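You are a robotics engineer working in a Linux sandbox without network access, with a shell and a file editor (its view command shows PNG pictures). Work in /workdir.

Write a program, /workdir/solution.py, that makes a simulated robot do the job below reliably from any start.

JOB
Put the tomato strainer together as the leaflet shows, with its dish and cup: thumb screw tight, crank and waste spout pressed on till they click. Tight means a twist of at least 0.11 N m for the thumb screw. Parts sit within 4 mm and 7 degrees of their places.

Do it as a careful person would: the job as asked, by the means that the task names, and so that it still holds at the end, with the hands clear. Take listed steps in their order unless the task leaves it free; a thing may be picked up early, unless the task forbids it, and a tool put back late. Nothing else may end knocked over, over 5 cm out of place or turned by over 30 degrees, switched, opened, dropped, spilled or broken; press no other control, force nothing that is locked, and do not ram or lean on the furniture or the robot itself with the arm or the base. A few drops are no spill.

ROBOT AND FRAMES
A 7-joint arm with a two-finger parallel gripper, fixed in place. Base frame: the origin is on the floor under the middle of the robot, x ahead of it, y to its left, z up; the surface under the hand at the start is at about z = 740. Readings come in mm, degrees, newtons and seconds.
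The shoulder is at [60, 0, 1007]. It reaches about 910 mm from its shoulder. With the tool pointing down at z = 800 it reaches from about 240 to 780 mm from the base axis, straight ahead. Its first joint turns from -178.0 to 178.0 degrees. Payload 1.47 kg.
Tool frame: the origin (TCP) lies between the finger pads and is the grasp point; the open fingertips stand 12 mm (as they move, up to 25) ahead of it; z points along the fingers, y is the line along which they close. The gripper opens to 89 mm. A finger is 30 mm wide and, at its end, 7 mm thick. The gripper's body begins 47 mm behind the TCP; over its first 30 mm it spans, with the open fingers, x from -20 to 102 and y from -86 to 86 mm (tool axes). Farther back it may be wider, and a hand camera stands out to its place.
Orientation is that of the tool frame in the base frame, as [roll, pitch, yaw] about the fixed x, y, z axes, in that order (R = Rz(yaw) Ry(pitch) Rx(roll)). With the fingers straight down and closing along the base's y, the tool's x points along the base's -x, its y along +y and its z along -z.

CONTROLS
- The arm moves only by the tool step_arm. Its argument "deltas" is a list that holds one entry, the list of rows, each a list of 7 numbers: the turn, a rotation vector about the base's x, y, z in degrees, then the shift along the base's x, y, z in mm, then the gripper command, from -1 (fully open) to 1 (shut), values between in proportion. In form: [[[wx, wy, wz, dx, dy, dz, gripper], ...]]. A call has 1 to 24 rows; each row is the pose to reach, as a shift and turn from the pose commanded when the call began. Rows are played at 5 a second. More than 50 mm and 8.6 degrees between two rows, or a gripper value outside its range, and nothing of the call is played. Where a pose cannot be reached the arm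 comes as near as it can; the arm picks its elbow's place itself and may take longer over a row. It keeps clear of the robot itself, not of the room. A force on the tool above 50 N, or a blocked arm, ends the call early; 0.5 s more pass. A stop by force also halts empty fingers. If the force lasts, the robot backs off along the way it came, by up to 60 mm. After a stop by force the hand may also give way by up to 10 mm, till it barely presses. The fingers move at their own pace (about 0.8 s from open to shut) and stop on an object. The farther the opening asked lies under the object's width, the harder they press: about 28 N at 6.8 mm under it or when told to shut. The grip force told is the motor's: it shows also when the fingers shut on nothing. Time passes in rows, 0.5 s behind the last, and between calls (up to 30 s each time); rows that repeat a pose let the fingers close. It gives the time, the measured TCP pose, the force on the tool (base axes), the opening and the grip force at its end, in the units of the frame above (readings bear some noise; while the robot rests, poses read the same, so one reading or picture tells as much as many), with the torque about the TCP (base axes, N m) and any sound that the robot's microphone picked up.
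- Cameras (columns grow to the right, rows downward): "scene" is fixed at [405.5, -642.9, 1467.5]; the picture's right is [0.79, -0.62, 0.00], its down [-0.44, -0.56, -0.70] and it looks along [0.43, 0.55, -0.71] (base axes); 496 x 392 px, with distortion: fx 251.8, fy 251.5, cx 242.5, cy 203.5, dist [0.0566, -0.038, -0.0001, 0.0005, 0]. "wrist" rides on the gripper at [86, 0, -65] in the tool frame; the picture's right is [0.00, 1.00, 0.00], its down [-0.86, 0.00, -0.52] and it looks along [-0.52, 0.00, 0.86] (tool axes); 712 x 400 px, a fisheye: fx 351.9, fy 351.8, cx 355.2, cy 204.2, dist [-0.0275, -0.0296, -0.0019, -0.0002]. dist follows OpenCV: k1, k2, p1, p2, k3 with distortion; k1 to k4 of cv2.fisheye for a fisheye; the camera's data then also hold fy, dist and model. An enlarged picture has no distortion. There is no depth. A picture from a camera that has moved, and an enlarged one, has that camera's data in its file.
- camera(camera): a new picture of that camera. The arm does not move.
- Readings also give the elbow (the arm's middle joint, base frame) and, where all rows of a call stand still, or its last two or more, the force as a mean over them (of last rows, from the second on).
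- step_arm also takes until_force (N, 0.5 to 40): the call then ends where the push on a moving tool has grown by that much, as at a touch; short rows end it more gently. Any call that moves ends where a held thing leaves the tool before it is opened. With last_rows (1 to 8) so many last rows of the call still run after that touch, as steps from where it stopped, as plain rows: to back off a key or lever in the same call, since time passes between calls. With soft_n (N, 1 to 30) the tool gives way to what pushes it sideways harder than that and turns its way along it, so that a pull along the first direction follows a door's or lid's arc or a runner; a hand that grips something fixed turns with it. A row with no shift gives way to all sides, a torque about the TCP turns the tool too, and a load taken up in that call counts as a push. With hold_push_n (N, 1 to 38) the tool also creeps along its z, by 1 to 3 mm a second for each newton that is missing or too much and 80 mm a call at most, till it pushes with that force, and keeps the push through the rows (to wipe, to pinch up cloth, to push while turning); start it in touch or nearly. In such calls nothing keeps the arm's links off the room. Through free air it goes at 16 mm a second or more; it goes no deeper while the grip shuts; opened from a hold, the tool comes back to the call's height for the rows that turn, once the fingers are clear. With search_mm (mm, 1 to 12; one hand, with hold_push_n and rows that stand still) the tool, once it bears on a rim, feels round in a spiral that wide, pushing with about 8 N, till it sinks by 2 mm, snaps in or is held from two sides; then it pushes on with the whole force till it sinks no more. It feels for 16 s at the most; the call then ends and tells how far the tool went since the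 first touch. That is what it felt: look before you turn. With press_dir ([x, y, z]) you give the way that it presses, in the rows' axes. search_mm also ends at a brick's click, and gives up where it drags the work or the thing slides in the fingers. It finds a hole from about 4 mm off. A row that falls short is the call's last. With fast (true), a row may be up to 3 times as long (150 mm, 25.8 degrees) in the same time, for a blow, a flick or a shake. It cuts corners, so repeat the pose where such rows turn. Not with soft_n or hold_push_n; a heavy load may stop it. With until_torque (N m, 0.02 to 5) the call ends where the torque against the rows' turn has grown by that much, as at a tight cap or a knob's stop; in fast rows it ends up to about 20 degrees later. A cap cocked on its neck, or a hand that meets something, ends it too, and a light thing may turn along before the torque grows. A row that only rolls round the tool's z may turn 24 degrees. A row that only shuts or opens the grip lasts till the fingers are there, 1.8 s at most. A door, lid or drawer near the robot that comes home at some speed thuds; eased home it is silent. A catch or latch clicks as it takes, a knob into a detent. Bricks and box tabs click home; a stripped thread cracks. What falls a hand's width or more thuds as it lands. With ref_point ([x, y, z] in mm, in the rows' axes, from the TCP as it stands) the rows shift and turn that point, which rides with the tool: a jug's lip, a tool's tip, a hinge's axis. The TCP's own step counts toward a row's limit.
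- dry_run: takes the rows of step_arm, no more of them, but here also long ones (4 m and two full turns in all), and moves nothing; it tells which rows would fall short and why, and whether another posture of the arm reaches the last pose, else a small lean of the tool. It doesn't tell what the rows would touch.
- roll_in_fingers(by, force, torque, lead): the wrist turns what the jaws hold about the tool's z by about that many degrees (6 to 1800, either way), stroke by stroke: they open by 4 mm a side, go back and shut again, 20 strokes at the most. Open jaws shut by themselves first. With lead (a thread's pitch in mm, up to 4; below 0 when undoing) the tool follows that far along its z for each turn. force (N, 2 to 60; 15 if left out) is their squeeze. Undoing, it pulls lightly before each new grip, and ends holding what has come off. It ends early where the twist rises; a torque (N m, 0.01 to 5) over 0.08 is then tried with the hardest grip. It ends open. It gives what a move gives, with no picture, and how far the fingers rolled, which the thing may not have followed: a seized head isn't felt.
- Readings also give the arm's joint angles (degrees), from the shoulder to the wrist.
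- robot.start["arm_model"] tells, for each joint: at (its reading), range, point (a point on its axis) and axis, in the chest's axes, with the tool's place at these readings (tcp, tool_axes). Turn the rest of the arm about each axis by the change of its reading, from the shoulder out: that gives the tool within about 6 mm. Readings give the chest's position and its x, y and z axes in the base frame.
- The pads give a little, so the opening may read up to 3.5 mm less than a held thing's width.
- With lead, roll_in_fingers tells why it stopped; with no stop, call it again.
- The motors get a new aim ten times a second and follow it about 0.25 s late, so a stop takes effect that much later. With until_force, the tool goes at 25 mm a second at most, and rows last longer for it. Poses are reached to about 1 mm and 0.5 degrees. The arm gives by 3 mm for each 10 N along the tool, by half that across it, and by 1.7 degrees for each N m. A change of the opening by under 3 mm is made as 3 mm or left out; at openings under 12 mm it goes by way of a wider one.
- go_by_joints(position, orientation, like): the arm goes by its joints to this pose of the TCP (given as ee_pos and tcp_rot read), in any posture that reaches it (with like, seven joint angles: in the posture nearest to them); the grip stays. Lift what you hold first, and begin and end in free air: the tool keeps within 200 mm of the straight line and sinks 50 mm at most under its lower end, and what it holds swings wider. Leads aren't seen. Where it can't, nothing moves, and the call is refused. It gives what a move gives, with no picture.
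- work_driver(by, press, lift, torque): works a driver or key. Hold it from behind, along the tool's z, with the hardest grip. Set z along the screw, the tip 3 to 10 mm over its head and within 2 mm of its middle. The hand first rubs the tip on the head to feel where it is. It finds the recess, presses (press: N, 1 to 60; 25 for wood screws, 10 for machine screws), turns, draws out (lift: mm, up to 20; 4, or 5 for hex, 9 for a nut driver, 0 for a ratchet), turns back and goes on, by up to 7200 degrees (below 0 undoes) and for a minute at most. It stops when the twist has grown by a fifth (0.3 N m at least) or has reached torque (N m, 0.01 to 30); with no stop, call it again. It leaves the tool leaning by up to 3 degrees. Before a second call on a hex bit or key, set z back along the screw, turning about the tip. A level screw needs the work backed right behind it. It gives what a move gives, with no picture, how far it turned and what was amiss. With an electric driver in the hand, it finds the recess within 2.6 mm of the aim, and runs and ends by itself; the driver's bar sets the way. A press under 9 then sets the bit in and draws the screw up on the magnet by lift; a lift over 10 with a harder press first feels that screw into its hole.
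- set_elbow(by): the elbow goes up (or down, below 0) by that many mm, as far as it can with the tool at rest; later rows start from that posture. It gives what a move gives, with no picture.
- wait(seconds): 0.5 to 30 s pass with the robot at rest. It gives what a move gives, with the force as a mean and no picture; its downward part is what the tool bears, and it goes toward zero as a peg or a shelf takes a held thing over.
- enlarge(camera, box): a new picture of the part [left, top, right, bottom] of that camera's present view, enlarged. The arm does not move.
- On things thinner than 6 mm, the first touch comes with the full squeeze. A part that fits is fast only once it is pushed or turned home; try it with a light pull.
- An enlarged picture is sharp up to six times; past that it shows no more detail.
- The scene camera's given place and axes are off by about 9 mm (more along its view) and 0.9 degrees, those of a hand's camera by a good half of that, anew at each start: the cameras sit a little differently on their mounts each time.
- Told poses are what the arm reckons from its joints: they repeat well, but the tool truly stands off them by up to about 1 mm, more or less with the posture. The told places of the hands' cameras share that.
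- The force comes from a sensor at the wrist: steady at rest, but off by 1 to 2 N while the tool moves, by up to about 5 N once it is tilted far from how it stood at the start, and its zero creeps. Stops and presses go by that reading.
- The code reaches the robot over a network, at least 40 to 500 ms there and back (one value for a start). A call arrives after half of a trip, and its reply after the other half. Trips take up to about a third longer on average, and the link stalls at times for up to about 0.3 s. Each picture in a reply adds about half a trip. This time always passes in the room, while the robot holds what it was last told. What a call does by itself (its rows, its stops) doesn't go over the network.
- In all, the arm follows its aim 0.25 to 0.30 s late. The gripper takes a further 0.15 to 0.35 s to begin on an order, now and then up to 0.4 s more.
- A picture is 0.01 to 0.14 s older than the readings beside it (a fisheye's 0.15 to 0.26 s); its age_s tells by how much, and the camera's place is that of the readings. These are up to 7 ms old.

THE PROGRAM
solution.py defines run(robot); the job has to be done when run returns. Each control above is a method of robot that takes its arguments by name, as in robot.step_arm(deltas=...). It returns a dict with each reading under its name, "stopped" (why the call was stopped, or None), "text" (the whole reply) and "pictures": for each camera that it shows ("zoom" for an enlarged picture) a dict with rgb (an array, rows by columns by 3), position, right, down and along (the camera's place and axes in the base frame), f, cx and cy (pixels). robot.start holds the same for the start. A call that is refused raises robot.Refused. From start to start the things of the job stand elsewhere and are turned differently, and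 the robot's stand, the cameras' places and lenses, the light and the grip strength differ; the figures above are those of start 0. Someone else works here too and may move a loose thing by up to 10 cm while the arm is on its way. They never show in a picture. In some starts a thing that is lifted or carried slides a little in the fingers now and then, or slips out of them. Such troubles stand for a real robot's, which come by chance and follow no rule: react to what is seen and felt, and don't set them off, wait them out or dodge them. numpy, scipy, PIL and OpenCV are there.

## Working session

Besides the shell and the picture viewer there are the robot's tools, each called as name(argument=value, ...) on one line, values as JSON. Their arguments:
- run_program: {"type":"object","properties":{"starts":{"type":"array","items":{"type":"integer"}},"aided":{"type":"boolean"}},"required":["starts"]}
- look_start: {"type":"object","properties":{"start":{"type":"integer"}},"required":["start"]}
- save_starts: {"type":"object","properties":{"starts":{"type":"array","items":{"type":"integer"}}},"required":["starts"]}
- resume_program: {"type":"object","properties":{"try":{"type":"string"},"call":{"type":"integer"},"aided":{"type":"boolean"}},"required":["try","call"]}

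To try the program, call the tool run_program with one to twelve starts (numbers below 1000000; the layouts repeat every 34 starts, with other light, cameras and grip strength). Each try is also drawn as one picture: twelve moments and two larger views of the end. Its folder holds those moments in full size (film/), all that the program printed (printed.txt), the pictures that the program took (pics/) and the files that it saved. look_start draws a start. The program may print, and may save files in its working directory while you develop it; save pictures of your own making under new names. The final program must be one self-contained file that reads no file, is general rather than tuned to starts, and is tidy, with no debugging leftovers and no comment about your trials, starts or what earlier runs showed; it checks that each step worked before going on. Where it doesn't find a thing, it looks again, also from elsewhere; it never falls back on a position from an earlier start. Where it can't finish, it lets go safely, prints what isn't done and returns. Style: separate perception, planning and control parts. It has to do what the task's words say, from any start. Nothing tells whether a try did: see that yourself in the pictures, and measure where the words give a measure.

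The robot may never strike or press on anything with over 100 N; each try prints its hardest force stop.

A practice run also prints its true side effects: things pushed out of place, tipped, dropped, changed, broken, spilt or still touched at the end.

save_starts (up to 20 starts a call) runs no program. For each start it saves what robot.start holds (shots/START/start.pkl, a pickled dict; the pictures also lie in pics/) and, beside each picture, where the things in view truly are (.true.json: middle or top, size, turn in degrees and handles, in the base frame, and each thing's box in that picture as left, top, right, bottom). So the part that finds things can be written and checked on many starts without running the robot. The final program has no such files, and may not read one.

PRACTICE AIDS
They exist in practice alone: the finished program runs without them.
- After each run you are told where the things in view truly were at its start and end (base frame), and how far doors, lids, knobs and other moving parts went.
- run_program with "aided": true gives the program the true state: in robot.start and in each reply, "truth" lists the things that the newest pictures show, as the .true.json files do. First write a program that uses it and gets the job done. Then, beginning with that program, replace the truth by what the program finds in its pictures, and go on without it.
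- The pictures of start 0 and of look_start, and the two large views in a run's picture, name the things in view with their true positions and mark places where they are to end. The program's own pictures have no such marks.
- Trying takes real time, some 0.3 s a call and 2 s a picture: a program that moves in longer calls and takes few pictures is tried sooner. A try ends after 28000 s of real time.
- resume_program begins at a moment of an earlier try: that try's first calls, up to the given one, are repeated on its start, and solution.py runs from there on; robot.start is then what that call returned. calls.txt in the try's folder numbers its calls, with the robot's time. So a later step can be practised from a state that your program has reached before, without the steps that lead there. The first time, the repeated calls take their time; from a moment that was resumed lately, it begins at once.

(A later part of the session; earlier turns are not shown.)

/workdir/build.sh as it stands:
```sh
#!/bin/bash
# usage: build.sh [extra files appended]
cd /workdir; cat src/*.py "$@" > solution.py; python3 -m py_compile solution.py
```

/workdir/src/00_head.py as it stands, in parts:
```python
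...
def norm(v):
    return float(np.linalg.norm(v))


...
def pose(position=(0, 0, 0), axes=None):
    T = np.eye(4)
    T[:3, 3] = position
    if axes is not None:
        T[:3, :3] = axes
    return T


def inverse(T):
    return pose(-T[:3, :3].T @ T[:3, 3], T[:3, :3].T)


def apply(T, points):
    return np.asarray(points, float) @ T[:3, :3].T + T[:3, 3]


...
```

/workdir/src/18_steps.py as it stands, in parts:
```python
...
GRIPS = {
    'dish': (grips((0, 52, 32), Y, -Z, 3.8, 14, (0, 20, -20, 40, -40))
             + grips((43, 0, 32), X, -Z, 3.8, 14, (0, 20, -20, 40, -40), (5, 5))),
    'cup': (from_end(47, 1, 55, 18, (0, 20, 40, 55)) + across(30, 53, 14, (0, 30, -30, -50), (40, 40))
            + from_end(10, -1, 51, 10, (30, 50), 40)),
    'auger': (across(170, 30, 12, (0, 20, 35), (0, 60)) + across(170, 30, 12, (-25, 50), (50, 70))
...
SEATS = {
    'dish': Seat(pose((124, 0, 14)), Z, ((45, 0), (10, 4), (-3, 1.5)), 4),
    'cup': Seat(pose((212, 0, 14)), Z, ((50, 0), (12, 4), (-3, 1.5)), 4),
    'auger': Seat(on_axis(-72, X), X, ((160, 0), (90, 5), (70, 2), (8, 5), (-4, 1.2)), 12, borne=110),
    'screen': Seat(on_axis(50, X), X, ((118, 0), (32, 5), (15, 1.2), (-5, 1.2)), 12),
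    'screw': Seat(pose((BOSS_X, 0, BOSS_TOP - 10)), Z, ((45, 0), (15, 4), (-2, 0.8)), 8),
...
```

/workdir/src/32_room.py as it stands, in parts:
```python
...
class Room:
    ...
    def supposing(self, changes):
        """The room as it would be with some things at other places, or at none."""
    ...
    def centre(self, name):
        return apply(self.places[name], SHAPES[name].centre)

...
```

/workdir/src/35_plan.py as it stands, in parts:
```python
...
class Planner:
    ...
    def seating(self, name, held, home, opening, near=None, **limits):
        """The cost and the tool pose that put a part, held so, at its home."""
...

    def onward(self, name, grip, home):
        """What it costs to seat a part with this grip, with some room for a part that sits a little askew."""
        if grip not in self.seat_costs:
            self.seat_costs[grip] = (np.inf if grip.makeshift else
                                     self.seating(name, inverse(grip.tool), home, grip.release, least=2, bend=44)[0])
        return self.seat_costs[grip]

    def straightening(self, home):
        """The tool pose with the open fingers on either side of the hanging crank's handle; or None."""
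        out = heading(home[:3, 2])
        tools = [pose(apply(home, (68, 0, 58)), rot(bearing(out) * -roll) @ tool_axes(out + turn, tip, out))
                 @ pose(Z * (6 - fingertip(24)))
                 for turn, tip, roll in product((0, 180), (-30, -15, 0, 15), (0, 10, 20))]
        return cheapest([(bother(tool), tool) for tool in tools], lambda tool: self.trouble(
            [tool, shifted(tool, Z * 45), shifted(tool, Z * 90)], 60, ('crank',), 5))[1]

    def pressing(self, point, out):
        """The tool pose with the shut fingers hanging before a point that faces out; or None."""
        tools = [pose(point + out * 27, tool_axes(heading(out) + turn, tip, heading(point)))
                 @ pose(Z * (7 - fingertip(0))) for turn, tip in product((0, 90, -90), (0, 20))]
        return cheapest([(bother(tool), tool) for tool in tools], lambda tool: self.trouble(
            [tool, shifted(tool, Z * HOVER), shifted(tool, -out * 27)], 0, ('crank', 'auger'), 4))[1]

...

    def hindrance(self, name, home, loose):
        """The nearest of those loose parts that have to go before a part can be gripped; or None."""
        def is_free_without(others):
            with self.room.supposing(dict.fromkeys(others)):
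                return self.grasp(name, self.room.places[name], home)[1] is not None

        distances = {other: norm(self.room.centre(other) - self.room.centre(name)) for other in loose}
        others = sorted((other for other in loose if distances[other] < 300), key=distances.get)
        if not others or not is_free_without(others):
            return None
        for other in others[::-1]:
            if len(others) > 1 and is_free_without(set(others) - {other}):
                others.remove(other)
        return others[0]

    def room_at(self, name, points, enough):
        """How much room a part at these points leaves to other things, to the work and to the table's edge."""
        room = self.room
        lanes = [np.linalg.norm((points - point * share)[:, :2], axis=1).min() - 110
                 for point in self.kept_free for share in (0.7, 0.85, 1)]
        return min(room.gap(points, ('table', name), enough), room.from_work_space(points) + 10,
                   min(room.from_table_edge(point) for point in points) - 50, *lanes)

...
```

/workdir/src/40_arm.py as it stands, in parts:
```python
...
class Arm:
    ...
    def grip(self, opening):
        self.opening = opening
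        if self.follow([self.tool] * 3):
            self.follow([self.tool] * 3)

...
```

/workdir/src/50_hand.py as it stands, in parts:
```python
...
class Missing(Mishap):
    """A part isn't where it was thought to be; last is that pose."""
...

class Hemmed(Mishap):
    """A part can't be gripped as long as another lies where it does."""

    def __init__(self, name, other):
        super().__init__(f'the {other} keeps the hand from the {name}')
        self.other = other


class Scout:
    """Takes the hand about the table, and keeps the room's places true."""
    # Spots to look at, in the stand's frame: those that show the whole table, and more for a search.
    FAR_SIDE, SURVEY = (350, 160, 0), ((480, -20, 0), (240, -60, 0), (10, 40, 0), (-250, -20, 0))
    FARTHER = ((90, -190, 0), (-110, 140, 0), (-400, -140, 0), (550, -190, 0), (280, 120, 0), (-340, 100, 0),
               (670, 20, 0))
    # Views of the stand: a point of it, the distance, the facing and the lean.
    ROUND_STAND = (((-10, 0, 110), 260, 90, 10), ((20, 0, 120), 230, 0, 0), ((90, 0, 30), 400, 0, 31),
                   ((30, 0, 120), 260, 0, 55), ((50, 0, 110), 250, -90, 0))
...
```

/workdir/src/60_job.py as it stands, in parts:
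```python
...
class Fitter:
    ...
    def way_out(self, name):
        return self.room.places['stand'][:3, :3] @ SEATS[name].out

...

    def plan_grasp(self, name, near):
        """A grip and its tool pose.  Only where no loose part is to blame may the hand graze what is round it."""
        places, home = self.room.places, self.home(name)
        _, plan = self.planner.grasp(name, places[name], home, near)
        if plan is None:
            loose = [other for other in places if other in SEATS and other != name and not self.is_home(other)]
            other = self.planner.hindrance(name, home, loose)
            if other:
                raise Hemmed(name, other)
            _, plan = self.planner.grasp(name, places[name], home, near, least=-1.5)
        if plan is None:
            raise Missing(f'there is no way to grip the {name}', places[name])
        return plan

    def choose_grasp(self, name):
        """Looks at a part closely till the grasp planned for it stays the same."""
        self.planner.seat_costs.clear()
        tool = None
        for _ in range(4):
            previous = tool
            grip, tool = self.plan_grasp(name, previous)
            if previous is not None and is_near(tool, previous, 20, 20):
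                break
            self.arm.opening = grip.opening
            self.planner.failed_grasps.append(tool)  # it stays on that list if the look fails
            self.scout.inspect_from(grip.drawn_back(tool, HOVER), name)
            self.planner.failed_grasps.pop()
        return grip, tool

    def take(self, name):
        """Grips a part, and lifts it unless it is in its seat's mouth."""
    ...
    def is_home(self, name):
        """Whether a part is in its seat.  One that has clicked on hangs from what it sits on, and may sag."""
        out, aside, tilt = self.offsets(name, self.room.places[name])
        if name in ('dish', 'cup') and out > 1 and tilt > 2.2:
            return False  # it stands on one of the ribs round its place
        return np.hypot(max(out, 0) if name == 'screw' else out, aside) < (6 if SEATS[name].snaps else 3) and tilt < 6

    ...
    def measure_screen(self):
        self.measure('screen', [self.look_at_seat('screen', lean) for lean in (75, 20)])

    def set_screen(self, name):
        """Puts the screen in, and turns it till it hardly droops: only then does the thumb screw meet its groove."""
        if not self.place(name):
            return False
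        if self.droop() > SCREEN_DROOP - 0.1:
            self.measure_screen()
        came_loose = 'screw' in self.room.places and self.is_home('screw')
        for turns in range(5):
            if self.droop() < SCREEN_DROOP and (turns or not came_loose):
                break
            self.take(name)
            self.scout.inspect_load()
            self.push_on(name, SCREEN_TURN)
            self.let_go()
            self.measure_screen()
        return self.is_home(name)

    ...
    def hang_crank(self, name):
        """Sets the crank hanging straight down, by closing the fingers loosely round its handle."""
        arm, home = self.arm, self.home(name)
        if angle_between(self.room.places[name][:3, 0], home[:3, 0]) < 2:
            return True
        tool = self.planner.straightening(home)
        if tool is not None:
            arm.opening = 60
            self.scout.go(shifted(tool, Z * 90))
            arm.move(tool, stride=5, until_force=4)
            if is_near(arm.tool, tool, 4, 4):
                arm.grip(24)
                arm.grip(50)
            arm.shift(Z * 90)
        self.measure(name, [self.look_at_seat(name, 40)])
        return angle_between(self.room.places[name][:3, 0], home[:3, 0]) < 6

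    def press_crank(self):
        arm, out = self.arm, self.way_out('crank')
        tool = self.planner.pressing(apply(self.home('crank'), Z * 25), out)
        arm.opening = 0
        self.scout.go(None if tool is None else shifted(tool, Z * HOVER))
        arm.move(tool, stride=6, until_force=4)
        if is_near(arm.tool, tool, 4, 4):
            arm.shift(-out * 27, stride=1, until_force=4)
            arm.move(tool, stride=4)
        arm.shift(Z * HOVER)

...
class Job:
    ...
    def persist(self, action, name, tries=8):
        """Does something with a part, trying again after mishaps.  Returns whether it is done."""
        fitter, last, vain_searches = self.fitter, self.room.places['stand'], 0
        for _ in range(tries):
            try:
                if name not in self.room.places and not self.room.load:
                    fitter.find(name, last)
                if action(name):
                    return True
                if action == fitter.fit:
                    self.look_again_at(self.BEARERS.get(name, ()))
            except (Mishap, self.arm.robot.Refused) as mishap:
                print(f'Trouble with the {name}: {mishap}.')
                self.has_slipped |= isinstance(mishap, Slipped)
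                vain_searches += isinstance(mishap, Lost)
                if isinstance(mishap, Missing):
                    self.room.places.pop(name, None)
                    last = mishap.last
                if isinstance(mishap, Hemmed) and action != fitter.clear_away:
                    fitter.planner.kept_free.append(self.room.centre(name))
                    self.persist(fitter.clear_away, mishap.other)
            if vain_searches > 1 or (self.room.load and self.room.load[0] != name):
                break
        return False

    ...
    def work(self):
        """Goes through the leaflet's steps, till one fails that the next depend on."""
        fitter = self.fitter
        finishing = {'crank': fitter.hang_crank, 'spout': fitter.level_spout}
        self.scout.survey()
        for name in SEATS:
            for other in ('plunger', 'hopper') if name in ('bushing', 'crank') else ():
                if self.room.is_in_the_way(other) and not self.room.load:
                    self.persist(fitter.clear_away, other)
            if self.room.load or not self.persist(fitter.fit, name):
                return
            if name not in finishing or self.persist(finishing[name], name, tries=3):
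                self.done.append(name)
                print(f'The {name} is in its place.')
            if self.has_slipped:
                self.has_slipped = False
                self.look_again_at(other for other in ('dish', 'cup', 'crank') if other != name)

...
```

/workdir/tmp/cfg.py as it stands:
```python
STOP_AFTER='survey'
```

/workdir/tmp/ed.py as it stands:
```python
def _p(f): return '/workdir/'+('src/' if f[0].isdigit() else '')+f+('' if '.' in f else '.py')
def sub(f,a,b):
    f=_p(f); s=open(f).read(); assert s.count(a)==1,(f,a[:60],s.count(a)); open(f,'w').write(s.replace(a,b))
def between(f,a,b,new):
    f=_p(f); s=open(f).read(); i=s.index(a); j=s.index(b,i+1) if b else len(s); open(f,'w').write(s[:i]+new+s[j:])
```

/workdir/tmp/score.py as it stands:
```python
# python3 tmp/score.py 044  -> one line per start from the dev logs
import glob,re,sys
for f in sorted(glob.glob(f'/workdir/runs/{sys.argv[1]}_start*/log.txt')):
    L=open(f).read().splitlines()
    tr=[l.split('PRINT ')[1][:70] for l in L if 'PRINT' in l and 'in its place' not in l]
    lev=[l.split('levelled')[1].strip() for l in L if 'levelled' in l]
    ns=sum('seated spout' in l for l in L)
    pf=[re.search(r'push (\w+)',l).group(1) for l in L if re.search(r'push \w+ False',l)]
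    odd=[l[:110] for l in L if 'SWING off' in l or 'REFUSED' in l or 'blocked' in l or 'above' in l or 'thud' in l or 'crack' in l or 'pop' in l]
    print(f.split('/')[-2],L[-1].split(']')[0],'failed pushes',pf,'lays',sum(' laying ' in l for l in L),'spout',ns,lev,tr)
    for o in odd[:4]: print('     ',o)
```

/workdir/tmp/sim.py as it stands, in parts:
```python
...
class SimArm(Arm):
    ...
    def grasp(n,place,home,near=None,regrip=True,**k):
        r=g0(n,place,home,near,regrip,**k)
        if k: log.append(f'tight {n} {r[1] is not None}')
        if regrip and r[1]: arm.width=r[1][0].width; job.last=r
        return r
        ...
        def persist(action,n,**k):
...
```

```bash
cd /workdir/tmp && cat > e70.py <<'EOF'
from ed import *
between('35_plan','    def hindrance(','    def room_at(','''    def hindrance(self, plan, point, loose):
        """The nearest of the loose parts round a point that have to go before plan finds something; or None."""
        def is_free_without(others):
            with self.room.supposing(dict.fromkeys(others)):
                return plan() is not None

        distances = {other: norm(self.room.centre(other) - point) for other in loose}
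        others = sorted((other for other in loose if distances[other] < 300), key=distances.get)
        if not others or not is_free_without(others):
            return None
        for other in others[::-1]:
            if len(others) > 1 and is_free_without(set(others) - {other}):
                others.remove(other)
        return others[0]

''')
between('35_plan','    def onward(','    def straightening(','''    def foreseen_seating(self, name, grip, home):
        """What it costs to seat a part with this grip, with some room for a part that sits a little askew."""
        return (np.inf if grip.makeshift else
                self.seating(name, inverse(grip.tool), home, grip.release, least=2, bend=44)[0])

    def onward(self, name, grip, home):
        if grip not in self.seat_costs:
            self.seat_costs[grip] = self.foreseen_seating(name, grip, home)
        return self.seat_costs[grip]

    def seating_grip(self, name, home):
        """Some grip with which a part can be seated; or None."""
        return next((grip for grip in GRIPS[name] if self.foreseen_seating(name, grip, home) < np.inf), None)

''')
between('50_hand','class Hemmed(','class Scout','''class Hemmed(Mishap):
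    """The hand can't get at a point as long as a loose part, other, lies where it does."""

    def __init__(self, other, point):
        super().__init__(f'the {other} is in the way')
        self.other, self.point = other, point


''')
between('60_job','    def plan_grasp(','    def choose_grasp(','''    def unhindered(self, name, point, plan):
        """What plan finds for the work on a part at that point; None only if no loose part is to blame."""
        found = plan()
        if found is None:
            loose = [other for other in self.room.places if other in SEATS and other != name and not self.is_home(other)]
            other = self.planner.hindrance(plan, point, loose)
            if other:
                raise Hemmed(other, point)
        return found

    def plan_grasp(self, name, near):
        """A grip and its tool pose.  Only where nothing else helps may the hand graze what is round it."""
        place, home = self.room.places[name], self.home(name)
        plan = (self.unhindered(name, self.room.centre(name), lambda: self.planner.grasp(name, place, home, near)[1])
                or self.planner.grasp(name, place, home, near, least=-1.5)[1])
        if plan is None:
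            raise Missing(f'there is no way to grip the {name}', place)
        return plan

''')
sub('60_job',"        tool = self.planner.straightening(home)\n","        tool = self.unhindered(name, self.room.centre(name), lambda: self.planner.straightening(home))\n")
sub('60_job',"""        arm, out = self.arm, self.way_out('crank')
        tool = self.planner.pressing(apply(self.home('crank'), Z * 25), out)
""","""        arm, out, hub = self.arm, self.way_out('crank'), apply(self.home('crank'), Z * 25)
        tool = self.unhindered('crank', hub, lambda: self.planner.pressing(hub, out))
""")
sub('60_job',"""                self.measure_screen()
            self.take(name)
        if not self.insert""","""                self.measure_screen()
            home = self.home(name)
            self.unhindered(name, home[:3, 3], lambda: self.planner.seating_grip(name, home))
            self.take(name)
        if not self.insert""")
sub('60_job',"fitter.planner.kept_free.append(self.room.centre(name))","fitter.planner.kept_free.append(mishap.point)")
sub('60_job',"self.persist(finishing[name], name, tries=3)","self.persist(finishing[name], name, tries=4)")
EOF
python3 e70.py; cd ..; awk 'length>120' src/*.py; grep -n "hindrance\|Hemmed" tmp/*.py | grep -v "^tmp/e" | cut -c1-160
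```

```text
            loose = [other for other in self.room.places if other in SEATS and other != name and not self.is_home(other)]
```

```bash
cd /workdir/tmp && python3 - <<'EOF'
from ed import *
sub('60_job',"loose = [other for other in self.room.places if other in SEATS and other != name and not self.is_home(other)]","loose = [other for other in SEATS if other in self.room.places and other != name and not self.is_home(other)]")
sub('60_job',"""        found = plan()
        if found is None:
            loose = [other for other in SEATS if other in self.room.places and other != name and not self.is_home(other)]
""","""        found, places = plan(), self.room.places
        if found is None:
            loose = [other for other in SEATS if other in places and other != name and not self.is_home(other)]
""")
EOF
cd ..; awk 'length>120' src/*.py; echo "RESUME='051_start146/s0224_crank.state'" > tmp/cfg.py; ./build.sh tmp/cfg.py tmp/devlog.py
```

```text
(no output)
```

resume_program(try="051_start146", call=224, aided=true)

```text
start 146: the program ran to its end; ended at 849 s after 127 calls; force stops 0; side effects: none; picture: runs/052_start146/film.png
truly, at the start (base frame, mm): pulp dish middle [486.0, -431.0, 761.0], turned 163.0 degrees; skins cup middle [507.0, -213.0, 766.0], turned 166.0 degrees; strainer auger middle [360.0, 25.0, 787.0], turned -88.0 degrees; strainer screen middle [367.0, -188.0, 786.0], turned -88.0 degrees; shaft bushing middle [354.0, 183.0, 786.0], turned -88.0 degrees; strainer hopper middle [693.0, 388.0, 784.0], turned -4.0 degrees; strainer plunger middle [569.0, 303.0, 804.0], turned 5.0 degrees; thumb screw middle [498.0, 562.0, 752.0], turned 89.0 degrees; strainer crank middle [393.0, 298.0, 751.0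], turned -159.0 degrees; waste spout middle [371.0, -313.0, 786.0], turned -114.0 degrees; drying rest middle [363.0, -71.0, 763.0], turned -88.0 degrees
truly, at the end (base frame, mm): pulp dish middle [570.0, -5.0, 775.0], turned 90.0 degrees; skins cup middle [570.0, -92.0, 780.0], turned 97.0 degrees; strainer screen middle [570.0, 13.0, 844.0], turned 171.0 degrees; strainer hopper middle [570.0, 120.0, 923.0], turned 51.0 degrees; strainer plunger middle [571.0, 120.0, 941.0], turned -26.0 degrees; thumb screw middle [570.0, 57.0, 888.0], turned -71.0 degrees; strainer crank middle [570.0, 208.0, 810.0], turned 1.0 degrees; waste spout middle [570.0, -55.0, 843.0], turned 119.0 degrees; drying rest middle [363.0, -71.0, 763.0], turned -88.0 degrees
Trouble with the crank: the plunger is in the way.
The strainer is put together.
```

```bash
cd /workdir && ./build.sh tmp/devlog.py
```

```text
(no output)
```

run_program(starts=[148,149,150,151,152,153,154,155,156,157,158,159], aided=true)

```text
start 148: the program ran to its end; ended at 994 s after 464 calls; force stops 0; side effects: none; picture: runs/053_start148/film.png
truly, at the start (base frame, mm): pulp dish middle [631.0, -187.0, 761.0], turned -17.0 degrees; skins cup middle [547.0, -354.0, 766.0], turned -162.0 degrees; strainer auger middle [381.0, 133.0, 787.0], turned -82.0 degrees; strainer screen middle [413.0, -78.0, 786.0], turned -81.0 degrees; shaft bushing middle [357.0, 289.0, 786.0], turned -82.0 degrees; strainer hopper middle [658.0, 208.0, 784.0], turned 99.0 degrees; strainer plunger middle [624.0, 418.0, 804.0], turned -100.0 degrees; thumb screw middle [420.0, 663.0, 752.0], turned -164.0 degrees; strainer crank middle [419.0, 379.0, 751.0], turned 166.0 degrees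; waste spout middle [431.0, -202.0, 786.0], turned -108.0 degrees; drying rest middle [395.0, 38.0, 763.0], turned -81.0 degrees
truly, at the end (base frame, mm): pulp dish middle [570.0, 95.0, 775.0], turned -90.0 degrees; skins cup middle [570.0, 8.0, 780.0], turned -67.0 degrees; strainer screen middle [570.0, 113.0, 844.0], turned 2.0 degrees; shaft bushing middle [570.0, 261.0, 844.0], turned 180.0 degrees; strainer hopper middle [570.0, 220.0, 923.0], turned 95.0 degrees; strainer plunger middle [570.0, 220.0, 941.0], turned -49.0 degrees; thumb screw middle [570.0, 157.0, 888.0], turned -72.0 degrees; strainer crank middle [573.0, 308.0, 810.0], turned 180.0 degrees; waste spout middle [570.0, 45.0, 842.0], turned 101.0 degrees; drying rest middle [395.0, 38.0, 763.0], turned -81.0 degrees
The strainer is put together.

start 149: the program ran to its end; ended at 909 s after 370 calls; force stops 0; side effects: none; picture: runs/053_start149/film.png
truly, at the start (base frame, mm): pulp dish middle [609.0, -225.0, 761.0], turned -85.0 degrees; skins cup middle [672.0, -110.0, 766.0], turned -4.0 degrees; strainer auger middle [430.0, 223.0, 787.0], turned -93.0 degrees; strainer screen middle [418.0, 10.0, 786.0], turned -93.0 degrees; shaft bushing middle [439.0, 381.0, 786.0], turned -93.0 degrees; strainer hopper middle [628.0, 544.0, 784.0], turned -115.0 degrees; strainer plunger middle [405.0, 641.0, 808.0], turned -92.0 degrees; thumb screw middle [400.0, 743.0, 752.0], turned -55.0 degrees; strainer crank middle [451.0, 476.0, 751.0], turned -159.0 degrees; waste spout middle [411.0, -114.0, 786.0], turned -120.0 degrees; drying rest middle [425.0, 128.0, 763.0], turned -93.0 degrees
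truly, at the end (base frame, mm): pulp dish middle [570.0, 196.0, 775.0], turned -91.0 degrees; skins cup middle [571.0, 107.0, 780.0], turned 46.0 degrees; strainer screen middle [570.0, 213.0, 844.0], turned 156.0 degrees; shaft bushing middle [570.0, 361.0, 844.0], turned 1.0 degrees; strainer hopper middle [570.0, 320.0, 923.0], turned -100.0 degrees; strainer plunger middle [570.0, 320.0, 941.0], turned -107.0 degrees; thumb screw middle [570.0, 257.0, 888.0], turned 2.0 degrees; strainer crank middle [571.0, 408.0, 810.0], turned 175.0 degrees; waste spout middle [571.0, 145.0, 844.0], turned 157.0 degrees; drying rest middle [424.0, 128.0, 763.0], turned -93.0 degrees
Trouble with the screw: the plunger is in the way.
The strainer is put together.

start 150: the program ran to its end; ended at 755 s after 346 calls; force stops 0; side effects: none; picture: runs/053_start150/film.png
truly, at the start (base frame, mm): pulp dish middle [644.0, -404.0, 761.0], turned -7.0 degrees; skins cup middle [585.0, -266.0, 766.0], turned 97.0 degrees; strainer auger middle [403.0, -101.0, 787.0], turned -93.0 degrees; strainer screen middle [393.0, -314.0, 786.0], turned -93.0 degrees; shaft bushing middle [411.0, 57.0, 786.0], turned -93.0 degrees; strainer hopper middle [681.0, 171.0, 784.0], turned 97.0 degrees; strainer plunger middle [708.0, 294.0, 804.0], turned -152.0 degrees; thumb screw middle [503.0, 205.0, 752.0], turned 72.0 degrees; strainer crank middle [400.0, 194.0, 751.0], turned -163.0 degrees; waste spout middle [387.0, -439.0, 786.0], turned -119.0 degrees; peg block middle [400.0, 372.0, 752.0], turned -90.0 degrees
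truly, at the end (base frame, mm): pulp dish middle [570.0, -54.0, 775.0], turned -90.0 degrees; skins cup middle [570.0, -142.0, 780.0], turned 45.0 degrees; strainer screen middle [570.0, -37.0, 844.0], turned 172.0 degrees; shaft bushing middle [570.0, 112.0, 844.0], turned 1.0 degrees; strainer hopper middle [571.0, 70.0, 923.0], turned 130.0 degrees; strainer plunger middle [571.0, 70.0, 941.0], turned 172.0 degrees; thumb screw middle [570.0, 7.0, 888.0], turned -71.0 degrees; strainer crank middle [570.0, 158.0, 810.0], turned 176.0 degrees; waste spout middle [570.0, -105.0, 843.0], turned 151.0 degrees; drying rest middle [399.0, -197.0, 763.0], turned -93.0 degrees
The strainer is put together.

start 151: the program ran to its end; ended at 966 s after 409 calls; force stops 0; side effects: none; picture: runs/053_start151/film.png
truly, at the start (base frame, mm): pulp dish middle [611.0, -227.0, 761.0], turned 132.0 degrees; skins cup middle [550.0, -97.0, 766.0], turned 114.0 degrees; strainer auger middle [409.0, 67.0, 787.0], turned -89.0 degrees; strainer screen middle [411.0, -147.0, 786.0], turned -89.0 degrees; shaft bushing middle [407.0, 225.0, 786.0], turned -89.0 degrees; strainer hopper middle [660.0, 361.0, 784.0], turned -2.0 degrees; strainer plunger middle [434.0, 576.0, 804.0], turned 121.0 degrees; thumb screw middle [495.0, 496.0, 752.0], turned 171.0 degrees; strainer crank middle [510.0, 336.0, 751.0], turned -173.0 degrees; waste spout middle [413.0, -272.0, 786.0], turned -116.0 degrees; drying rest middle [410.0, -29.0, 763.0], turned -89.0 degrees
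truly, at the end (base frame, mm): pulp dish middle [570.0, 96.0, 775.0], turned 90.0 degrees; skins cup middle [570.0, 8.0, 780.0], turned -172.0 degrees; strainer screen middle [570.0, 113.0, 844.0], turned 52.0 degrees; shaft bushing middle [570.0, 261.0, 844.0], turned 2.0 degrees; strainer hopper middle [570.0, 220.0, 923.0], turned 24.0 degrees; strainer plunger middle [570.0, 220.0, 941.0], turned 62.0 degrees; thumb screw middle [570.0, 157.0, 888.0], turned -70.0 degrees; strainer crank middle [570.0, 308.0, 810.0], turned 19.0 degrees; waste spout middle [571.0, 45.0, 844.0], turned 143.0 degrees; drying rest middle [410.0, -29.0, 763.0], turned -89.0 degrees
Trouble with the screw: the screw is not where it was.
Trouble with the hopper: the hopper is not where it was.
The strainer is put together.

start 152: the program ran to its end; ended at 795 s after 377 calls; force stops 0; side effects: none; picture: runs/053_start152/film.png
truly, at the start (base frame, mm): pulp dish middle [616.0, -339.0, 761.0], turned 175.0 degrees; skins cup middle [507.0, -299.0, 766.0], turned 35.0 degrees; strainer auger middle [411.0, 21.0, 787.0], turned -92.0 degrees; strainer screen middle [403.0, -192.0, 786.0], turned -92.0 degrees; shaft bushing middle [417.0, 179.0, 786.0], turned -92.0 degrees; strainer hopper middle [658.0, 279.0, 784.0], turned -48.0 degrees; strainer plunger middle [524.0, 313.0, 804.0], turned 25.0 degrees; thumb screw middle [493.0, 398.0, 752.0], turned -29.0 degrees; strainer crank middle [384.0, 287.0, 751.0], turned 169.0 degrees; waste spout middle [399.0, -317.0, 786.0], turned -119.0 degrees; peg block middle [400.0, 472.0, 752.0], turned -90.0 degrees
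truly, at the end (base frame, mm): pulp dish middle [569.0, 45.0, 775.0], turned 90.0 degrees; skins cup middle [570.0, -42.0, 780.0], turned 28.0 degrees; strainer screen middle [570.0, 63.0, 844.0], turned 171.0 degrees; strainer hopper middle [571.0, 170.0, 923.0], turned -132.0 degrees; strainer plunger middle [570.0, 170.0, 941.0], turned 2.0 degrees; thumb screw middle [570.0, 107.0, 888.0], turned -57.0 degrees; strainer crank middle [570.0, 258.0, 810.0], turned 4.0 degrees; waste spout middle [570.0, -5.0, 843.0], turned 160.0 degrees; drying rest middle [408.0, -74.0, 763.0], turned -92.0 degrees
The strainer is put together.

start 153: the program ran to its end; ended at 792 s after 362 calls; force stops 0; side effects: none; picture: runs/053_start153/film.png
truly, at the start (base frame, mm): pulp dish middle [621.0, -132.0, 761.0], turned -9.0 degrees; skins cup middle [683.0, -322.0, 766.0], turned -80.0 degrees; strainer auger middle [493.0, 42.0, 787.0], turned -87.0 degrees; strainer screen middle [506.0, -171.0, 786.0], turned -86.0 degrees; shaft bushing middle [483.0, 200.0, 786.0], turned -87.0 degrees; strainer hopper middle [814.0, 411.0, 784.0], turned 72.0 degrees; strainer plunger middle [464.0, 423.0, 804.0], turned -141.0 degrees; thumb screw middle [644.0, 339.0, 752.0], turned 149.0 degrees; strainer crank middle [512.0, 313.0, 751.0], turned 172.0 degrees; waste spout middle [514.0, -296.0, 786.0], turned -113.0 degrees; drying rest middle [499.0, -54.0, 763.0], turned -86.0 degrees
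truly, at the end (base frame, mm): pulp dish middle [671.0, 95.0, 775.0], turned -90.0 degrees; skins cup middle [671.0, 7.0, 780.0], turned -113.0 degrees; strainer screen middle [670.0, 113.0, 844.0], turned 172.0 degrees; shaft bushing middle [670.0, 261.0, 844.0], turned 179.0 degrees; strainer hopper middle [670.0, 220.0, 923.0], turned 75.0 degrees; strainer plunger middle [670.0, 221.0, 941.0], turned -153.0 degrees; thumb screw middle [670.0, 157.0, 888.0], turned -52.0 degrees; strainer crank middle [670.0, 308.0, 810.0], turned 153.0 degrees; waste spout middle [671.0, 45.0, 843.0], turned 141.0 degrees; drying rest middle [499.0, -54.0, 763.0], turned -86.0 degrees
The strainer is put together.

start 154: the program ran to its end; ended at 753 s after 332 calls; force stops 0; side effects: none; picture: runs/053_start154/film.png
truly, at the start (base frame, mm): pulp dish middle [557.0, -248.0, 761.0], turned 171.0 degrees; skins cup middle [568.0, -47.0, 766.0], turned 118.0 degrees; strainer auger middle [405.0, 88.0, 787.0], turned -98.0 degrees; strainer screen middle [377.0, -123.0, 786.0], turned -97.0 degrees; shaft bushing middle [425.0, 245.0, 786.0], turned -98.0 degrees; strainer hopper middle [637.0, 643.0, 784.0], turned 142.0 degrees; strainer plunger middle [739.0, 407.0, 804.0], turned -105.0 degrees; thumb screw middle [516.0, 366.0, 752.0], turned 0.0 degrees; strainer crank middle [509.0, 454.0, 751.0], turned -156.0 degrees; waste spout middle [361.0, -247.0, 786.0], turned -124.0 degrees; drying rest middle [392.0, -7.0, 763.0], turned -97.0 degrees
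truly, at the end (base frame, mm): pulp dish middle [569.0, 146.0, 775.0], turned 90.0 degrees; skins cup middle [570.0, 58.0, 780.0], turned 178.0 degrees; strainer screen middle [570.0, 163.0, 844.0], turned 171.0 degrees; shaft bushing middle [570.0, 312.0, 844.0], turned 180.0 degrees; strainer hopper middle [570.0, 271.0, 923.0], turned 40.0 degrees; strainer plunger middle [570.0, 271.0, 941.0], turned -119.0 degrees; thumb screw middle [570.0, 207.0, 888.0], turned -58.0 degrees; strainer crank middle [570.0, 358.0, 810.0], turned 174.0 degrees; waste spout middle [570.0, 95.0, 844.0], turned 153.0 degrees; drying rest middle [392.0, -7.0, 763.0], turned -97.0 degrees
The strainer is put together.

start 155: the program ran to its end; ended at 860 s after 362 calls; force stops 0; side effects: none; picture: runs/053_start155/film.png
truly, at the start (base frame, mm): pulp dish middle [635.0, -181.0, 761.0], turned 25.0 degrees; skins cup middle [675.0, 191.0, 766.0], turned -88.0 degrees; strainer auger middle [408.0, 87.0, 787.0], turned -88.0 degrees; strainer screen middle [417.0, -126.0, 786.0], turned -88.0 degrees; shaft bushing middle [402.0, 245.0, 786.0], turned -88.0 degrees; strainer hopper middle [705.0, 535.0, 784.0], turned -105.0 degrees; strainer plunger middle [544.0, 617.0, 804.0], turned 33.0 degrees; thumb screw middle [499.0, 427.0, 752.0], turned -177.0 degrees; strainer crank middle [386.0, 340.0, 751.0], turned 167.0 degrees; waste spout middle [422.0, -251.0, 786.0], turned -114.0 degrees; drying rest middle [412.0, -9.0, 763.0], turned -88.0 degrees
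truly, at the end (base frame, mm): pulp dish middle [570.0, 96.0, 775.0], turned -90.0 degrees; skins cup middle [571.0, 8.0, 780.0], turned -157.0 degrees; strainer screen middle [570.0, 113.0, 844.0], turned 26.0 degrees; shaft bushing middle [570.0, 261.0, 844.0], turned 2.0 degrees; strainer hopper middle [571.0, 220.0, 923.0], turned -115.0 degrees; strainer plunger middle [571.0, 221.0, 941.0], turned -1.0 degrees; thumb screw middle [570.0, 157.0, 888.0], turned 167.0 degrees; strainer crank middle [570.0, 308.0, 810.0], turned 1.0 degrees; waste spout middle [571.0, 45.0, 844.0], turned 53.0 degrees; drying rest middle [412.0, -9.0, 763.0], turned -88.0 degrees
Trouble with the screw: the fingers missed the screw.
The strainer is put together.

start 156: the program ran to its end; ended at 796 s after 365 calls; force stops 0; side effects: none; picture: runs/053_start156/film.png
truly, at the start (base frame, mm): pulp dish middle [681.0, -332.0, 761.0], turned 58.0 degrees; skins cup middle [674.0, -179.0, 766.0], turned 3.0 degrees; strainer auger middle [498.0, 104.0, 787.0], turned -94.0 degrees; strainer screen middle [484.0, -109.0, 786.0], turned -94.0 degrees; shaft bushing middle [508.0, 261.0, 786.0], turned -94.0 degrees; strainer hopper middle [754.0, 403.0, 784.0], turned 176.0 degrees; strainer plunger middle [585.0, 225.0, 804.0], turned -15.0 degrees; thumb screw middle [451.0, 551.0, 752.0], turned 55.0 degrees; strainer crank middle [520.0, 357.0, 751.0], turned -162.0 degrees; waste spout middle [476.0, -234.0, 786.0], turned -120.0 degrees
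truly, at the end (base frame, mm): pulp dish middle [671.0, 96.0, 775.0], turned 90.0 degrees; skins cup middle [671.0, 8.0, 780.0], turned 61.0 degrees; strainer screen middle [670.0, 113.0, 844.0], turned 171.0 degrees; shaft bushing middle [670.0, 261.0, 844.0], turned 170.0 degrees; strainer hopper middle [670.0, 219.0, 923.0], turned -162.0 degrees; strainer plunger middle [670.0, 219.0, 941.0], turned 15.0 degrees; thumb screw middle [670.0, 157.0, 888.0], turned -133.0 degrees; strainer crank middle [671.0, 308.0, 810.0], turned 179.0 degrees; waste spout middle [670.0, 45.0, 844.0], turned 67.0 degrees; drying rest middle [492.0, 8.0, 763.0], turned -94.0 degrees
The strainer is put together.

start 157: the program ran to its end; ended at 776 s after 341 calls; force stops 0; side effects: none; picture: runs/053_start157/film.png
truly, at the start (base frame, mm): pulp dish middle [606.0, -243.0, 761.0], turned 155.0 degrees; skins cup middle [625.0, -107.0, 766.0], turned -52.0 degrees; strainer auger middle [394.0, 45.0, 787.0], turned -90.0 degrees; strainer screen middle [396.0, -168.0, 786.0], turned -90.0 degrees; shaft bushing middle [394.0, 203.0, 786.0], turned -90.0 degrees; strainer hopper middle [764.0, 354.0, 784.0], turned -5.0 degrees; strainer plunger middle [488.0, 417.0, 804.0], turned 110.0 degrees; thumb screw middle [463.0, 613.0, 752.0], turned 75.0 degrees; strainer crank middle [394.0, 317.0, 751.0], turned -173.0 degrees; waste spout middle [396.0, -293.0, 786.0], turned -116.0 degrees
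truly, at the end (base frame, mm): pulp dish middle [571.0, 96.0, 775.0], turned 90.0 degrees; skins cup middle [570.0, 8.0, 780.0], turned -99.0 degrees; strainer screen middle [570.0, 113.0, 844.0], turned 13.0 degrees; shaft bushing middle [570.0, 261.0, 844.0], turned 3.0 degrees; strainer hopper middle [570.0, 219.0, 923.0], turned -64.0 degrees; strainer plunger middle [571.0, 220.0, 941.0], turned 79.0 degrees; thumb screw middle [570.0, 157.0, 888.0], turned -57.0 degrees; strainer crank middle [569.0, 308.0, 810.0], turned 7.0 degrees; waste spout middle [571.0, 45.0, 843.0], turned 42.0 degrees; drying rest middle [395.0, -51.0, 763.0], turned -90.0 degrees
The strainer is put together.

start 158: the program ran to its end; ended at 846 s after 375 calls; force stops 0; side effects: none; picture: runs/053_start158/film.png
truly, at the start (base frame, mm): pulp dish middle [691.0, -155.0, 761.0], turned -7.0 degrees; skins cup middle [583.0, -217.0, 766.0], turned -43.0 degrees; strainer auger middle [440.0, 144.0, 787.0], turned -96.0 degrees; strainer screen middle [417.0, -68.0, 786.0], turned -96.0 degrees; shaft bushing middle [457.0, 301.0, 786.0], turned -96.0 degrees; strainer hopper middle [625.0, 509.0, 784.0], turned 170.0 degrees; strainer plunger middle [560.0, 401.0, 804.0], turned -76.0 degrees; thumb screw middle [652.0, 351.0, 752.0], turned -106.0 degrees; strainer crank middle [475.0, 408.0, 751.0], turned -180.0 degrees; waste spout middle [403.0, -193.0, 786.0], turned -123.0 degrees; peg block middle [450.0, 572.0, 752.0], turned -90.0 degrees
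truly, at the end (base frame, mm): pulp dish middle [620.0, 146.0, 775.0], turned -90.0 degrees; skins cup middle [621.0, 58.0, 780.0], turned 88.0 degrees; strainer screen middle [620.0, 163.0, 844.0], turned 12.0 degrees; shaft bushing middle [620.0, 311.0, 844.0], turned 4.0 degrees; strainer hopper middle [621.0, 270.0, 923.0], turned 164.0 degrees; strainer plunger middle [621.0, 270.0, 941.0], turned -79.0 degrees; thumb screw middle [620.0, 207.0, 888.0], turned 168.0 degrees; strainer crank middle [621.0, 358.0, 810.0], turned 178.0 degrees; waste spout middle [620.0, 95.0, 844.0], turned 19.0 degrees; drying rest middle [430.0, 48.0, 763.0], turned -96.0 degrees
The strainer is put together.

start 159: the program ran to its end; ended at 873 s after 366 calls; force stops 0; side effects: none; picture: runs/053_start159/film.png
truly, at the start (base frame, mm): pulp dish middle [619.0, -193.0, 761.0], turned 69.0 degrees; skins cup middle [556.0, -66.0, 766.0], turned 52.0 degrees; strainer auger middle [368.0, 146.0, 787.0], turned -86.0 degrees; strainer screen middle [385.0, -67.0, 786.0], turned -85.0 degrees; shaft bushing middle [356.0, 304.0, 786.0], turned -86.0 degrees; strainer hopper middle [584.0, 490.0, 784.0], turned 160.0 degrees; strainer plunger middle [476.0, 364.0, 804.0], turned -178.0 degrees; thumb screw middle [727.0, 283.0, 752.0], turned 147.0 degrees; strainer crank middle [377.0, 408.0, 751.0], turned 153.0 degrees; waste spout middle [395.0, -191.0, 786.0], turned -112.0 degrees; drying rest middle [376.0, 50.0, 763.0], turned -86.0 degrees
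truly, at the end (base frame, mm): pulp dish middle [570.0, 147.0, 775.0], turned 90.0 degrees; skins cup middle [571.0, 58.0, 780.0], turned 112.0 degrees; strainer screen middle [570.0, 163.0, 844.0], turned 169.0 degrees; shaft bushing middle [570.0, 311.0, 844.0], turned 0.0 degrees; strainer hopper middle [571.0, 270.0, 923.0], turned -154.0 degrees; strainer plunger middle [570.0, 269.0, 941.0], turned 114.0 degrees; thumb screw middle [570.0, 207.0, 888.0], turned -34.0 degrees; strainer crank middle [569.0, 358.0, 810.0], turned 1.0 degrees; waste spout middle [570.0, 95.0, 844.0], turned 122.0 degrees; drying rest middle [377.0, 50.0, 763.0], turned -85.0 degrees
The strainer is put together.
```

```bash
cd /workdir && python3 tmp/score.py 053 | cut -c1-250; awk '/STEP fit screen/,/STEP fit screw/' runs/053_start148/log.txt | cut -c1-200 | grep -v "carry\|held\|grasp"; awk '/STEP fit crank/,/STEP fit hopper/' runs/053_start148/log.txt | cut -c1-200 | grep -v "carry\|held\|grasp"
```

```text
053_start148 [463 994s failed pushes ['crank'] lays 2 spout 2 ['True [ 1.2  0.2 -2.2]'] ['The strainer is put together.']
      [304 688s] REFUSED go_by_joints it found no way there; nothing moved [480. 266. 935.] [ 80.  16. -20. 139.  79
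053_start149 [370 908s failed pushes [] lays 2 spout 2 ['True [ 0.7  0.5 -0.7]'] ['Trouble with the screw: the plunger is in the way.', 'The strainer is put together.']
053_start150 [346 754s failed pushes [] lays 1 spout 2 ['True [ 1.   0.4 -2.2]'] ['The strainer is put together.']
053_start151 [409 966s failed pushes [] lays 2 spout 2 ['True [ 0.6  0.7 -0.7]'] ['Trouble with the screw: the screw is not where it was.', 'Trouble with the hopper: the hopper is not where it was.', 'The strainer is put together.']
053_start152 [377 794s failed pushes [] lays 2 spout 2 ['True [ 0.9  0.1 -1.9]'] ['The strainer is put together.']
053_start153 [362 792s failed pushes ['auger'] lays 1 spout 2 ['True [ 0.6  0.8 -2.6]'] ['The strainer is put together.']
053_start154 [332 753s failed pushes [] lays 0 spout 2 ['True [ 1.  -0.  -1.2]'] ['The strainer is put together.']
      [175 471s]    SWING off [ 523.  373. 1013.] lean 48>57 face 54 got [ 523.  372. 1013.] lean 48>56 face 54 [ 41
053_start155 [362 859s failed pushes [] lays 0 spout 2 ['True [ 0.8  0.2 -0.7]'] ['Trouble with the screw: the fingers missed the screw.', 'The strainer is put together.']
053_start156 [365 796s failed pushes [] lays 2 spout 2 ['True [ 1.1  0.2 -1.3]'] ['The strainer is put together.']
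053_start157 [341 776s failed pushes ['screen'] lays 0 spout 2 ['True [ 0.6  0.3 -1.4]'] ['The strainer is put together.']
053_start158 [375 845s failed pushes [] lays 2 spout 2 ['True [ 0.9 -0.1 -0.7]'] ['The strainer is put together.']
053_start159 [366 873s failed pushes [] lays 2 spout 2 ['True [ 0.8 -0.  -0.8]'] ['The strainer is put together.']
[104 180s] STEP fit screen cpu 29
[109 187s]    lying screen q=0.81 moved [-0.3 -0.2 -0.3] 0deg err [-0.3 -0.1 -0.1] (true [413.0, -78.0, 786.0] -81.0/90)
[113 196s]   took screen gap 38.4 27.8
[118 201s]    stand from here [0. 0. 0.]
[127 223s]    SHORT [570. 106. 859.] lean 2>90 face -90 got [570.  99. 858.] lean 1>102 face -90 [  2.  17.   9. 114.  -2.  49. 102.] clock: 223.2 ee_pos: [570.4, 99.2, 858.0] tcp_rot: [179.7, 1.4, -9
[127 223s]   push screen True short by 2.1 [570. 101. 859.] lean 2>90 face -90 F [ -1.7 -15.1   0.2] gap 35.6 j [  2.  17.   9. 114.  -2.  49. 102.]
[129 228s]    SHORT [570.  99. 918.] lean 1>102 face -90 got [571. 110. 920.] lean 2>90 face -90 [  2.  12.  10. 110.  -0.  58. 102.] clock: 227.5 ee_pos: [571.1, 110.4, 919.6] tcp_rot: [-180.0, 2.1, 
[131 229s]    seated screen q=0.81 offsets [1.  0.5 2.4] in stand [ 51.    0.2 105. ] err [ 0.6 -0.1  0. ] (true [570.0, 114.0, 843.0] 17.0/92)
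[137 239s]    seated screen q=0.84 offsets [1.1 0.4 2.4] in stand [ 51.1   0.4 105.2] err [ 0.8 -0.3  0.3] (true [570.0, 114.0, 843.0] 17.0/92)
[137 239s] PRINT The screen is in its place.
[137 239s] STEP fit screw cpu 36
[222 547s] STEP fit crank cpu 53
[227 556s]    lying crank q=0.89 moved [-1.  -0.7  0. ] 0deg err [0.7 0.5 0.2] (true [419.0, 379.0, 751.0] 166.0/90)
[231 564s]   took crank gap 6.9 28.1
[236 569s]    stand from here [-0.1  0.2  0.1]
[245 583s]   push crank False short by -1.2 [600. 295. 871.] lean 15>-3 face 0 F [ 7.7 22.7 -6.5] gap 7.1 j [ 32.  24.  -2. 105. -11.  37.  38.]
[246 585s]    SHORT [599. 321. 873.] lean 16>1 face 1 got [600. 304. 871.] lean 15>-5 face 1 [ 34.  26.  -3. 102. -12.  41.  39.] clock: 585.3 ee_pos: [599.9, 303.6, 871.0] tcp_rot: [178.4, -14.7, 0.9
[248 588s]   laying crank [558. 513. 769.] lean 1>-33 face 31
[252 603s]    step_arm stopped in row 13: force  [] F [-0.2 -0.6  0.6] gap 6.9
[254 607s] STEP keep screen cpu 59
[259 614s]    TRUTH moved crank [603.0, 336.0, 854.0] -> [550.0, 525.0, 751.0] -149.0 90
[259 614s]    seated screen q=0.83 offsets [3.  1.1 1.6] in stand [ 53.    0.3 104.1] err [ 0.3 -0.2 -0. ] (true [570.0, 112.0, 843.0] 9.0/92)
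[262 620s]    seated screen q=0.85 offsets [3.  0.7 1.8] in stand [ 53.    0.  104.6] err [ 0.1 -0.1  0.3] (true [570.0, 112.0, 843.0] 9.0/92)
[262 620s]    hidden screen 0.30
[267 627s]    lying screen q=0.83 moved [ 0.1  0.2 -0.1] 0deg err [0.2 0.  0. ] (true [570.0, 112.0, 843.0] 9.0/92)
[270 634s]   took screen gap 37.7 27.9
[273 638s]    SHORT [570. 113. 859.] lean 0>90 face -90 got [571. 108. 858.] lean 0>180 face -90 [ 13.  17.  -1. 114.   0.  49. 102.] clock: 638.0 ee_pos: [570.7, 108.0, 858.5] tcp_rot: [179.8, 0.0, -
[273 638s]   push screen True short by -0.3 [570. 108. 859.] lean 0>90 face -90 F [-1.  -6.5  0.6] gap 37.7 j [ 13.  17.  -1. 114.   0.  49. 102.]
[275 642s]    SHORT [571. 108. 918.] lean 0>180 face -90 got [570. 113. 919.] lean 0>180 face -90 [ 13.  13.  -1. 109.   0.  58. 103.] clock: 642.0 ee_pos: [570.0, 112.7, 918.9] tcp_rot: [179.8, 0.0, 
[277 643s]    seated screen q=0.80 offsets [1.7 0.8 3.6] in stand [ 51.7  -0.5 105. ] err [ 0.4  0.2 -0. ] (true [570.0, 113.0, 842.0] 13.0/93)
[283 654s]    seated screen q=0.88 offsets [1.9 1.3 3.4] in stand [ 51.9  -0.4 104.4] err [ 0.5 -0.  -0.4] (true [570.0, 113.0, 842.0] 13.0/93)
[283 654s]    hidden screen 0.35
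[288 660s]    lying screen q=0.83 moved [-0.1  0.5  0.2] 0deg err [ 0.4  0.5 -0.5] (true [570.0, 113.0, 842.0] 13.0/93)
[291 667s]   took screen gap 36.8 28.4
[294 672s]    SHORT [567. 112. 859.] lean 12>2 face -90 got [567. 108. 858.] lean 12>1 face -90 [  4.  11.   8. 127.  -8.  31. 109.] clock: 672.2 ee_pos: [567.2, 107.6, 858.4] tcp_rot: [-168.0, 0.2, -
[294 672s]   push screen True short by -0.1 [567. 107. 859.] lean 12>2 face -90 F [-0.1 -5.7 -1. ] gap 36.8 j [  4.  11.   8. 127.  -8.  31. 109.]
[296 676s]    SHORT [567. 108. 918.] lean 12>1 face -90 got [567. 113. 919.] lean 12>1 face -90 [  4.   5.   9. 123.  -5.  40. 107.] clock: 676.0 ee_pos: [567.1, 112.8, 919.0] tcp_rot: [-168.0, 0.3, -
[299 681s]    TRUTH moved bushing [570.0, 265.0, 846.0] -> [570.0, 268.0, 843.0] 111.0 90
[302 686s]    seated screen q=0.84 offsets [0.8 0.1 1.8] in stand [ 50.8   0.1 105.3] err [0.5 0.  1. ] (true [570.0, 114.0, 843.0] 4.0/92)
[302 686s] STEP keep bushing cpu 66
[304 688s]    seated bushing q=0.72 offsets [5.5 1.  1.8] in stand [-36.5   0.3 104.3] err [ 0.8 -1.2  1.4] (true [570.0, 268.0, 843.0] 111.0/90)
[304 688s] REFUSED go_by_joints it found no way there; nothing moved [480. 266. 935.] [ 80.  16. -20. 139.  79. -46. -28.] from [521. 114. 975.] [ 10. -12.   6. 135.  -7.  38.  20.]
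[308 696s]    seated bushing q=1.00 offsets [6.9 2.4 0.6] in stand [-37.9  -0.1 102.4] err [ 0.6  0.2 -0.2] (true [570.0, 268.0, 843.0] 111.0/90)
[312 702s]    seated bushing q=1.00 offsets [6.9 2.1 0.6] in stand [-37.9  -0.3 102.8] err [0.3 0.2 0.2] (true [570.0, 268.0, 843.0] 111.0/90)
[316 707s]    lying bushing q=0.87 moved [ 0.2 -0.2  0.2] 0deg err [ 0.5 -0.   0.3] (true [570.0, 268.0, 843.0] 111.0/90)
[319 715s]   took bushing gap 32.1 8.0
[322 739s]    SHORT [571. 274. 863.] lean 0>90 face 90 got [570. 278. 864.] lean 1>59 face 90 [ 27.  27.   2.  99.  -1.  54. -61.] clock: 738.9 ee_pos: [570.0, 278.2, 863.6] tcp_rot: [179.7, -0.5, 89.
[322 739s]   push bushing True short by 1.3 [571. 277. 863.] lean 0>90 face 90 F [ 2.3  6.9 -0.1] gap 32.1 j [ 27.  27.   2.  99.  -1.  54. -61.]
[324 743s]    SHORT [570. 278. 924.] lean 1>56 face 90 got [571. 273. 924.] lean 0>63 face 89 [ 26.  23.   2.  94.  -1.  62. -61.] clock: 742.7 ee_pos: [570.6, 273.0, 923.9] tcp_rot: [179.8, -0.4, 89.
[326 744s]    seated bushing q=0.88 offsets [0.9 0.8 2.5] in stand [-31.9  -0.4 104.7] err [0.2 0.2 0.6] (true [570.0, 262.0, 844.0] 146.0/92)
[331 751s]    lying crank q=0.86 moved [ 0.7 -0.5  0.2] 1deg err [0.  0.  0.3] (true [550.0, 525.0, 751.0] -149.0/90)
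[335 759s]   took crank gap 6.9 27.9
[337 760s]    TRUTH moved crank [550.0, 525.0, 751.0] -> [550.0, 525.0, 781.0] -149.0 90
[342 768s]    TRUTH moved crank [550.0, 525.0, 781.0] -> [604.0, 336.0, 895.0] -180.0 91
[342 768s]    stand from here [-0.2  0.2 -0.2]
[345 771s]    TRUTH moved crank [604.0, 336.0, 895.0] -> [605.0, 336.0, 851.0] -180.0 91
[349 783s]    step_arm None ['heard: snap'] F [-0.7  3.2 -0.9] gap 6.9
[350 784s]   push crank True short by -0.8 [599. 294. 872.] lean 15>-3 face 0 F [ 0.8  7.5 -2.9] gap 6.9 j [ 44.  26. -15. 104.  -3.  38.  33.]
[352 788s]    SHORT [599. 294. 932.] lean 15>-0 face 0 got [599. 288. 932.] lean 15>-4 face 0 [ 44.  21. -15. 101.  -4.  47.  32.] clock: 787.6 ee_pos: [599.4, 288.2, 932.0] tcp_rot: [178.7, -15.0, 0.
[355 799s]    TRUTH moved crank [603.0, 336.0, 852.0] -> [576.0, 310.0, 810.0] 180.0 90
[355 799s]    seated crank q=0.97 offsets [1.1 1.4 0.2] in stand [-54.1  -0.3 103.5] err [ 0.5 -0.1  0.4] (true [576.0, 310.0, 810.0] 180.0/90)
[355 799s] STEP hang_crank crank cpu 95
[355 799s]   hang crank 10.3
[366 822s]    seated crank q=0.90 offsets [1.  1.4 0.9] in stand [-54.   -0.8 103.9] err [-0.  -0.3  0.2] (true [571.0, 310.0, 810.0] 176.0/90)
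[366 822s]   hung True 2.8
[366 822s] PRINT The crank is in its place.
[366 822s] STEP fit spout cpu 95
[372 830s]    seated screen q=0.84 offsets [1.6 0.6 1.4] in stand [ 51.6  -0.2 104.5] err [-0.   0.2 -0.3] (true [571.0, 113.0, 844.0] 4.0/91)
[377 839s]    lying spout q=0.98 moved [-0.7 -0.7  0.1] 0deg err [ 0.6 -0.   0.1] (true [431.0, -202.0, 786.0] -103.0/90)
[381 847s]   took spout gap 36.0 27.7
[386 854s]    stand from here [ 0.3  0.1 -0.3]
[390 863s]    step_arm None ['heard: snap'] F [-1.8 -5.8  1.3] gap 36.0
[390 863s]   push spout True short by -0.1 [572.  44. 861.] lean 1>91 face -89 F [-1.8 -5.8  1.3] gap 36.0 j [ -0.  16.   5. 116.  -0.  49.  94.]
[392 867s]    SHORT [572.  44. 921.] lean 1>91 face -89 got [572.  48. 921.] lean 1>86 face -89 [  0.  11.   5. 111.   0.  58.  94.] clock: 867.0 ee_pos: [572.3, 47.8, 921.4] tcp_rot: [-179.9, 1.1, -8
[394 868s]    seated spout q=0.99 offsets [0.3 2.4 1.3] in stand [149.2  -0.5 101.5] err [-0.4 -0.4  0. ] (true [570.0, 46.0, 841.0] 77.0/92)
[394 868s] STEP level_spout spout cpu 99
[399 882s]    step_arm stopped in row 16: force  [] F [-0.1  1.   0.3] gap 0.0
[409 895s]    seated spout q=1.00 offsets [1.2 1.4 0.9] in stand [150.2   0.3 103.1] err [ 0.5 -0.3  1. ] (true [570.0, 45.0, 842.0] 100.0/91)
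[409 895s]   levelled True [ 1.2  0.2 -2.2]
[409 895s] PRINT The spout is in its place.
[409 895s] STEP fit hopper cpu 100
```

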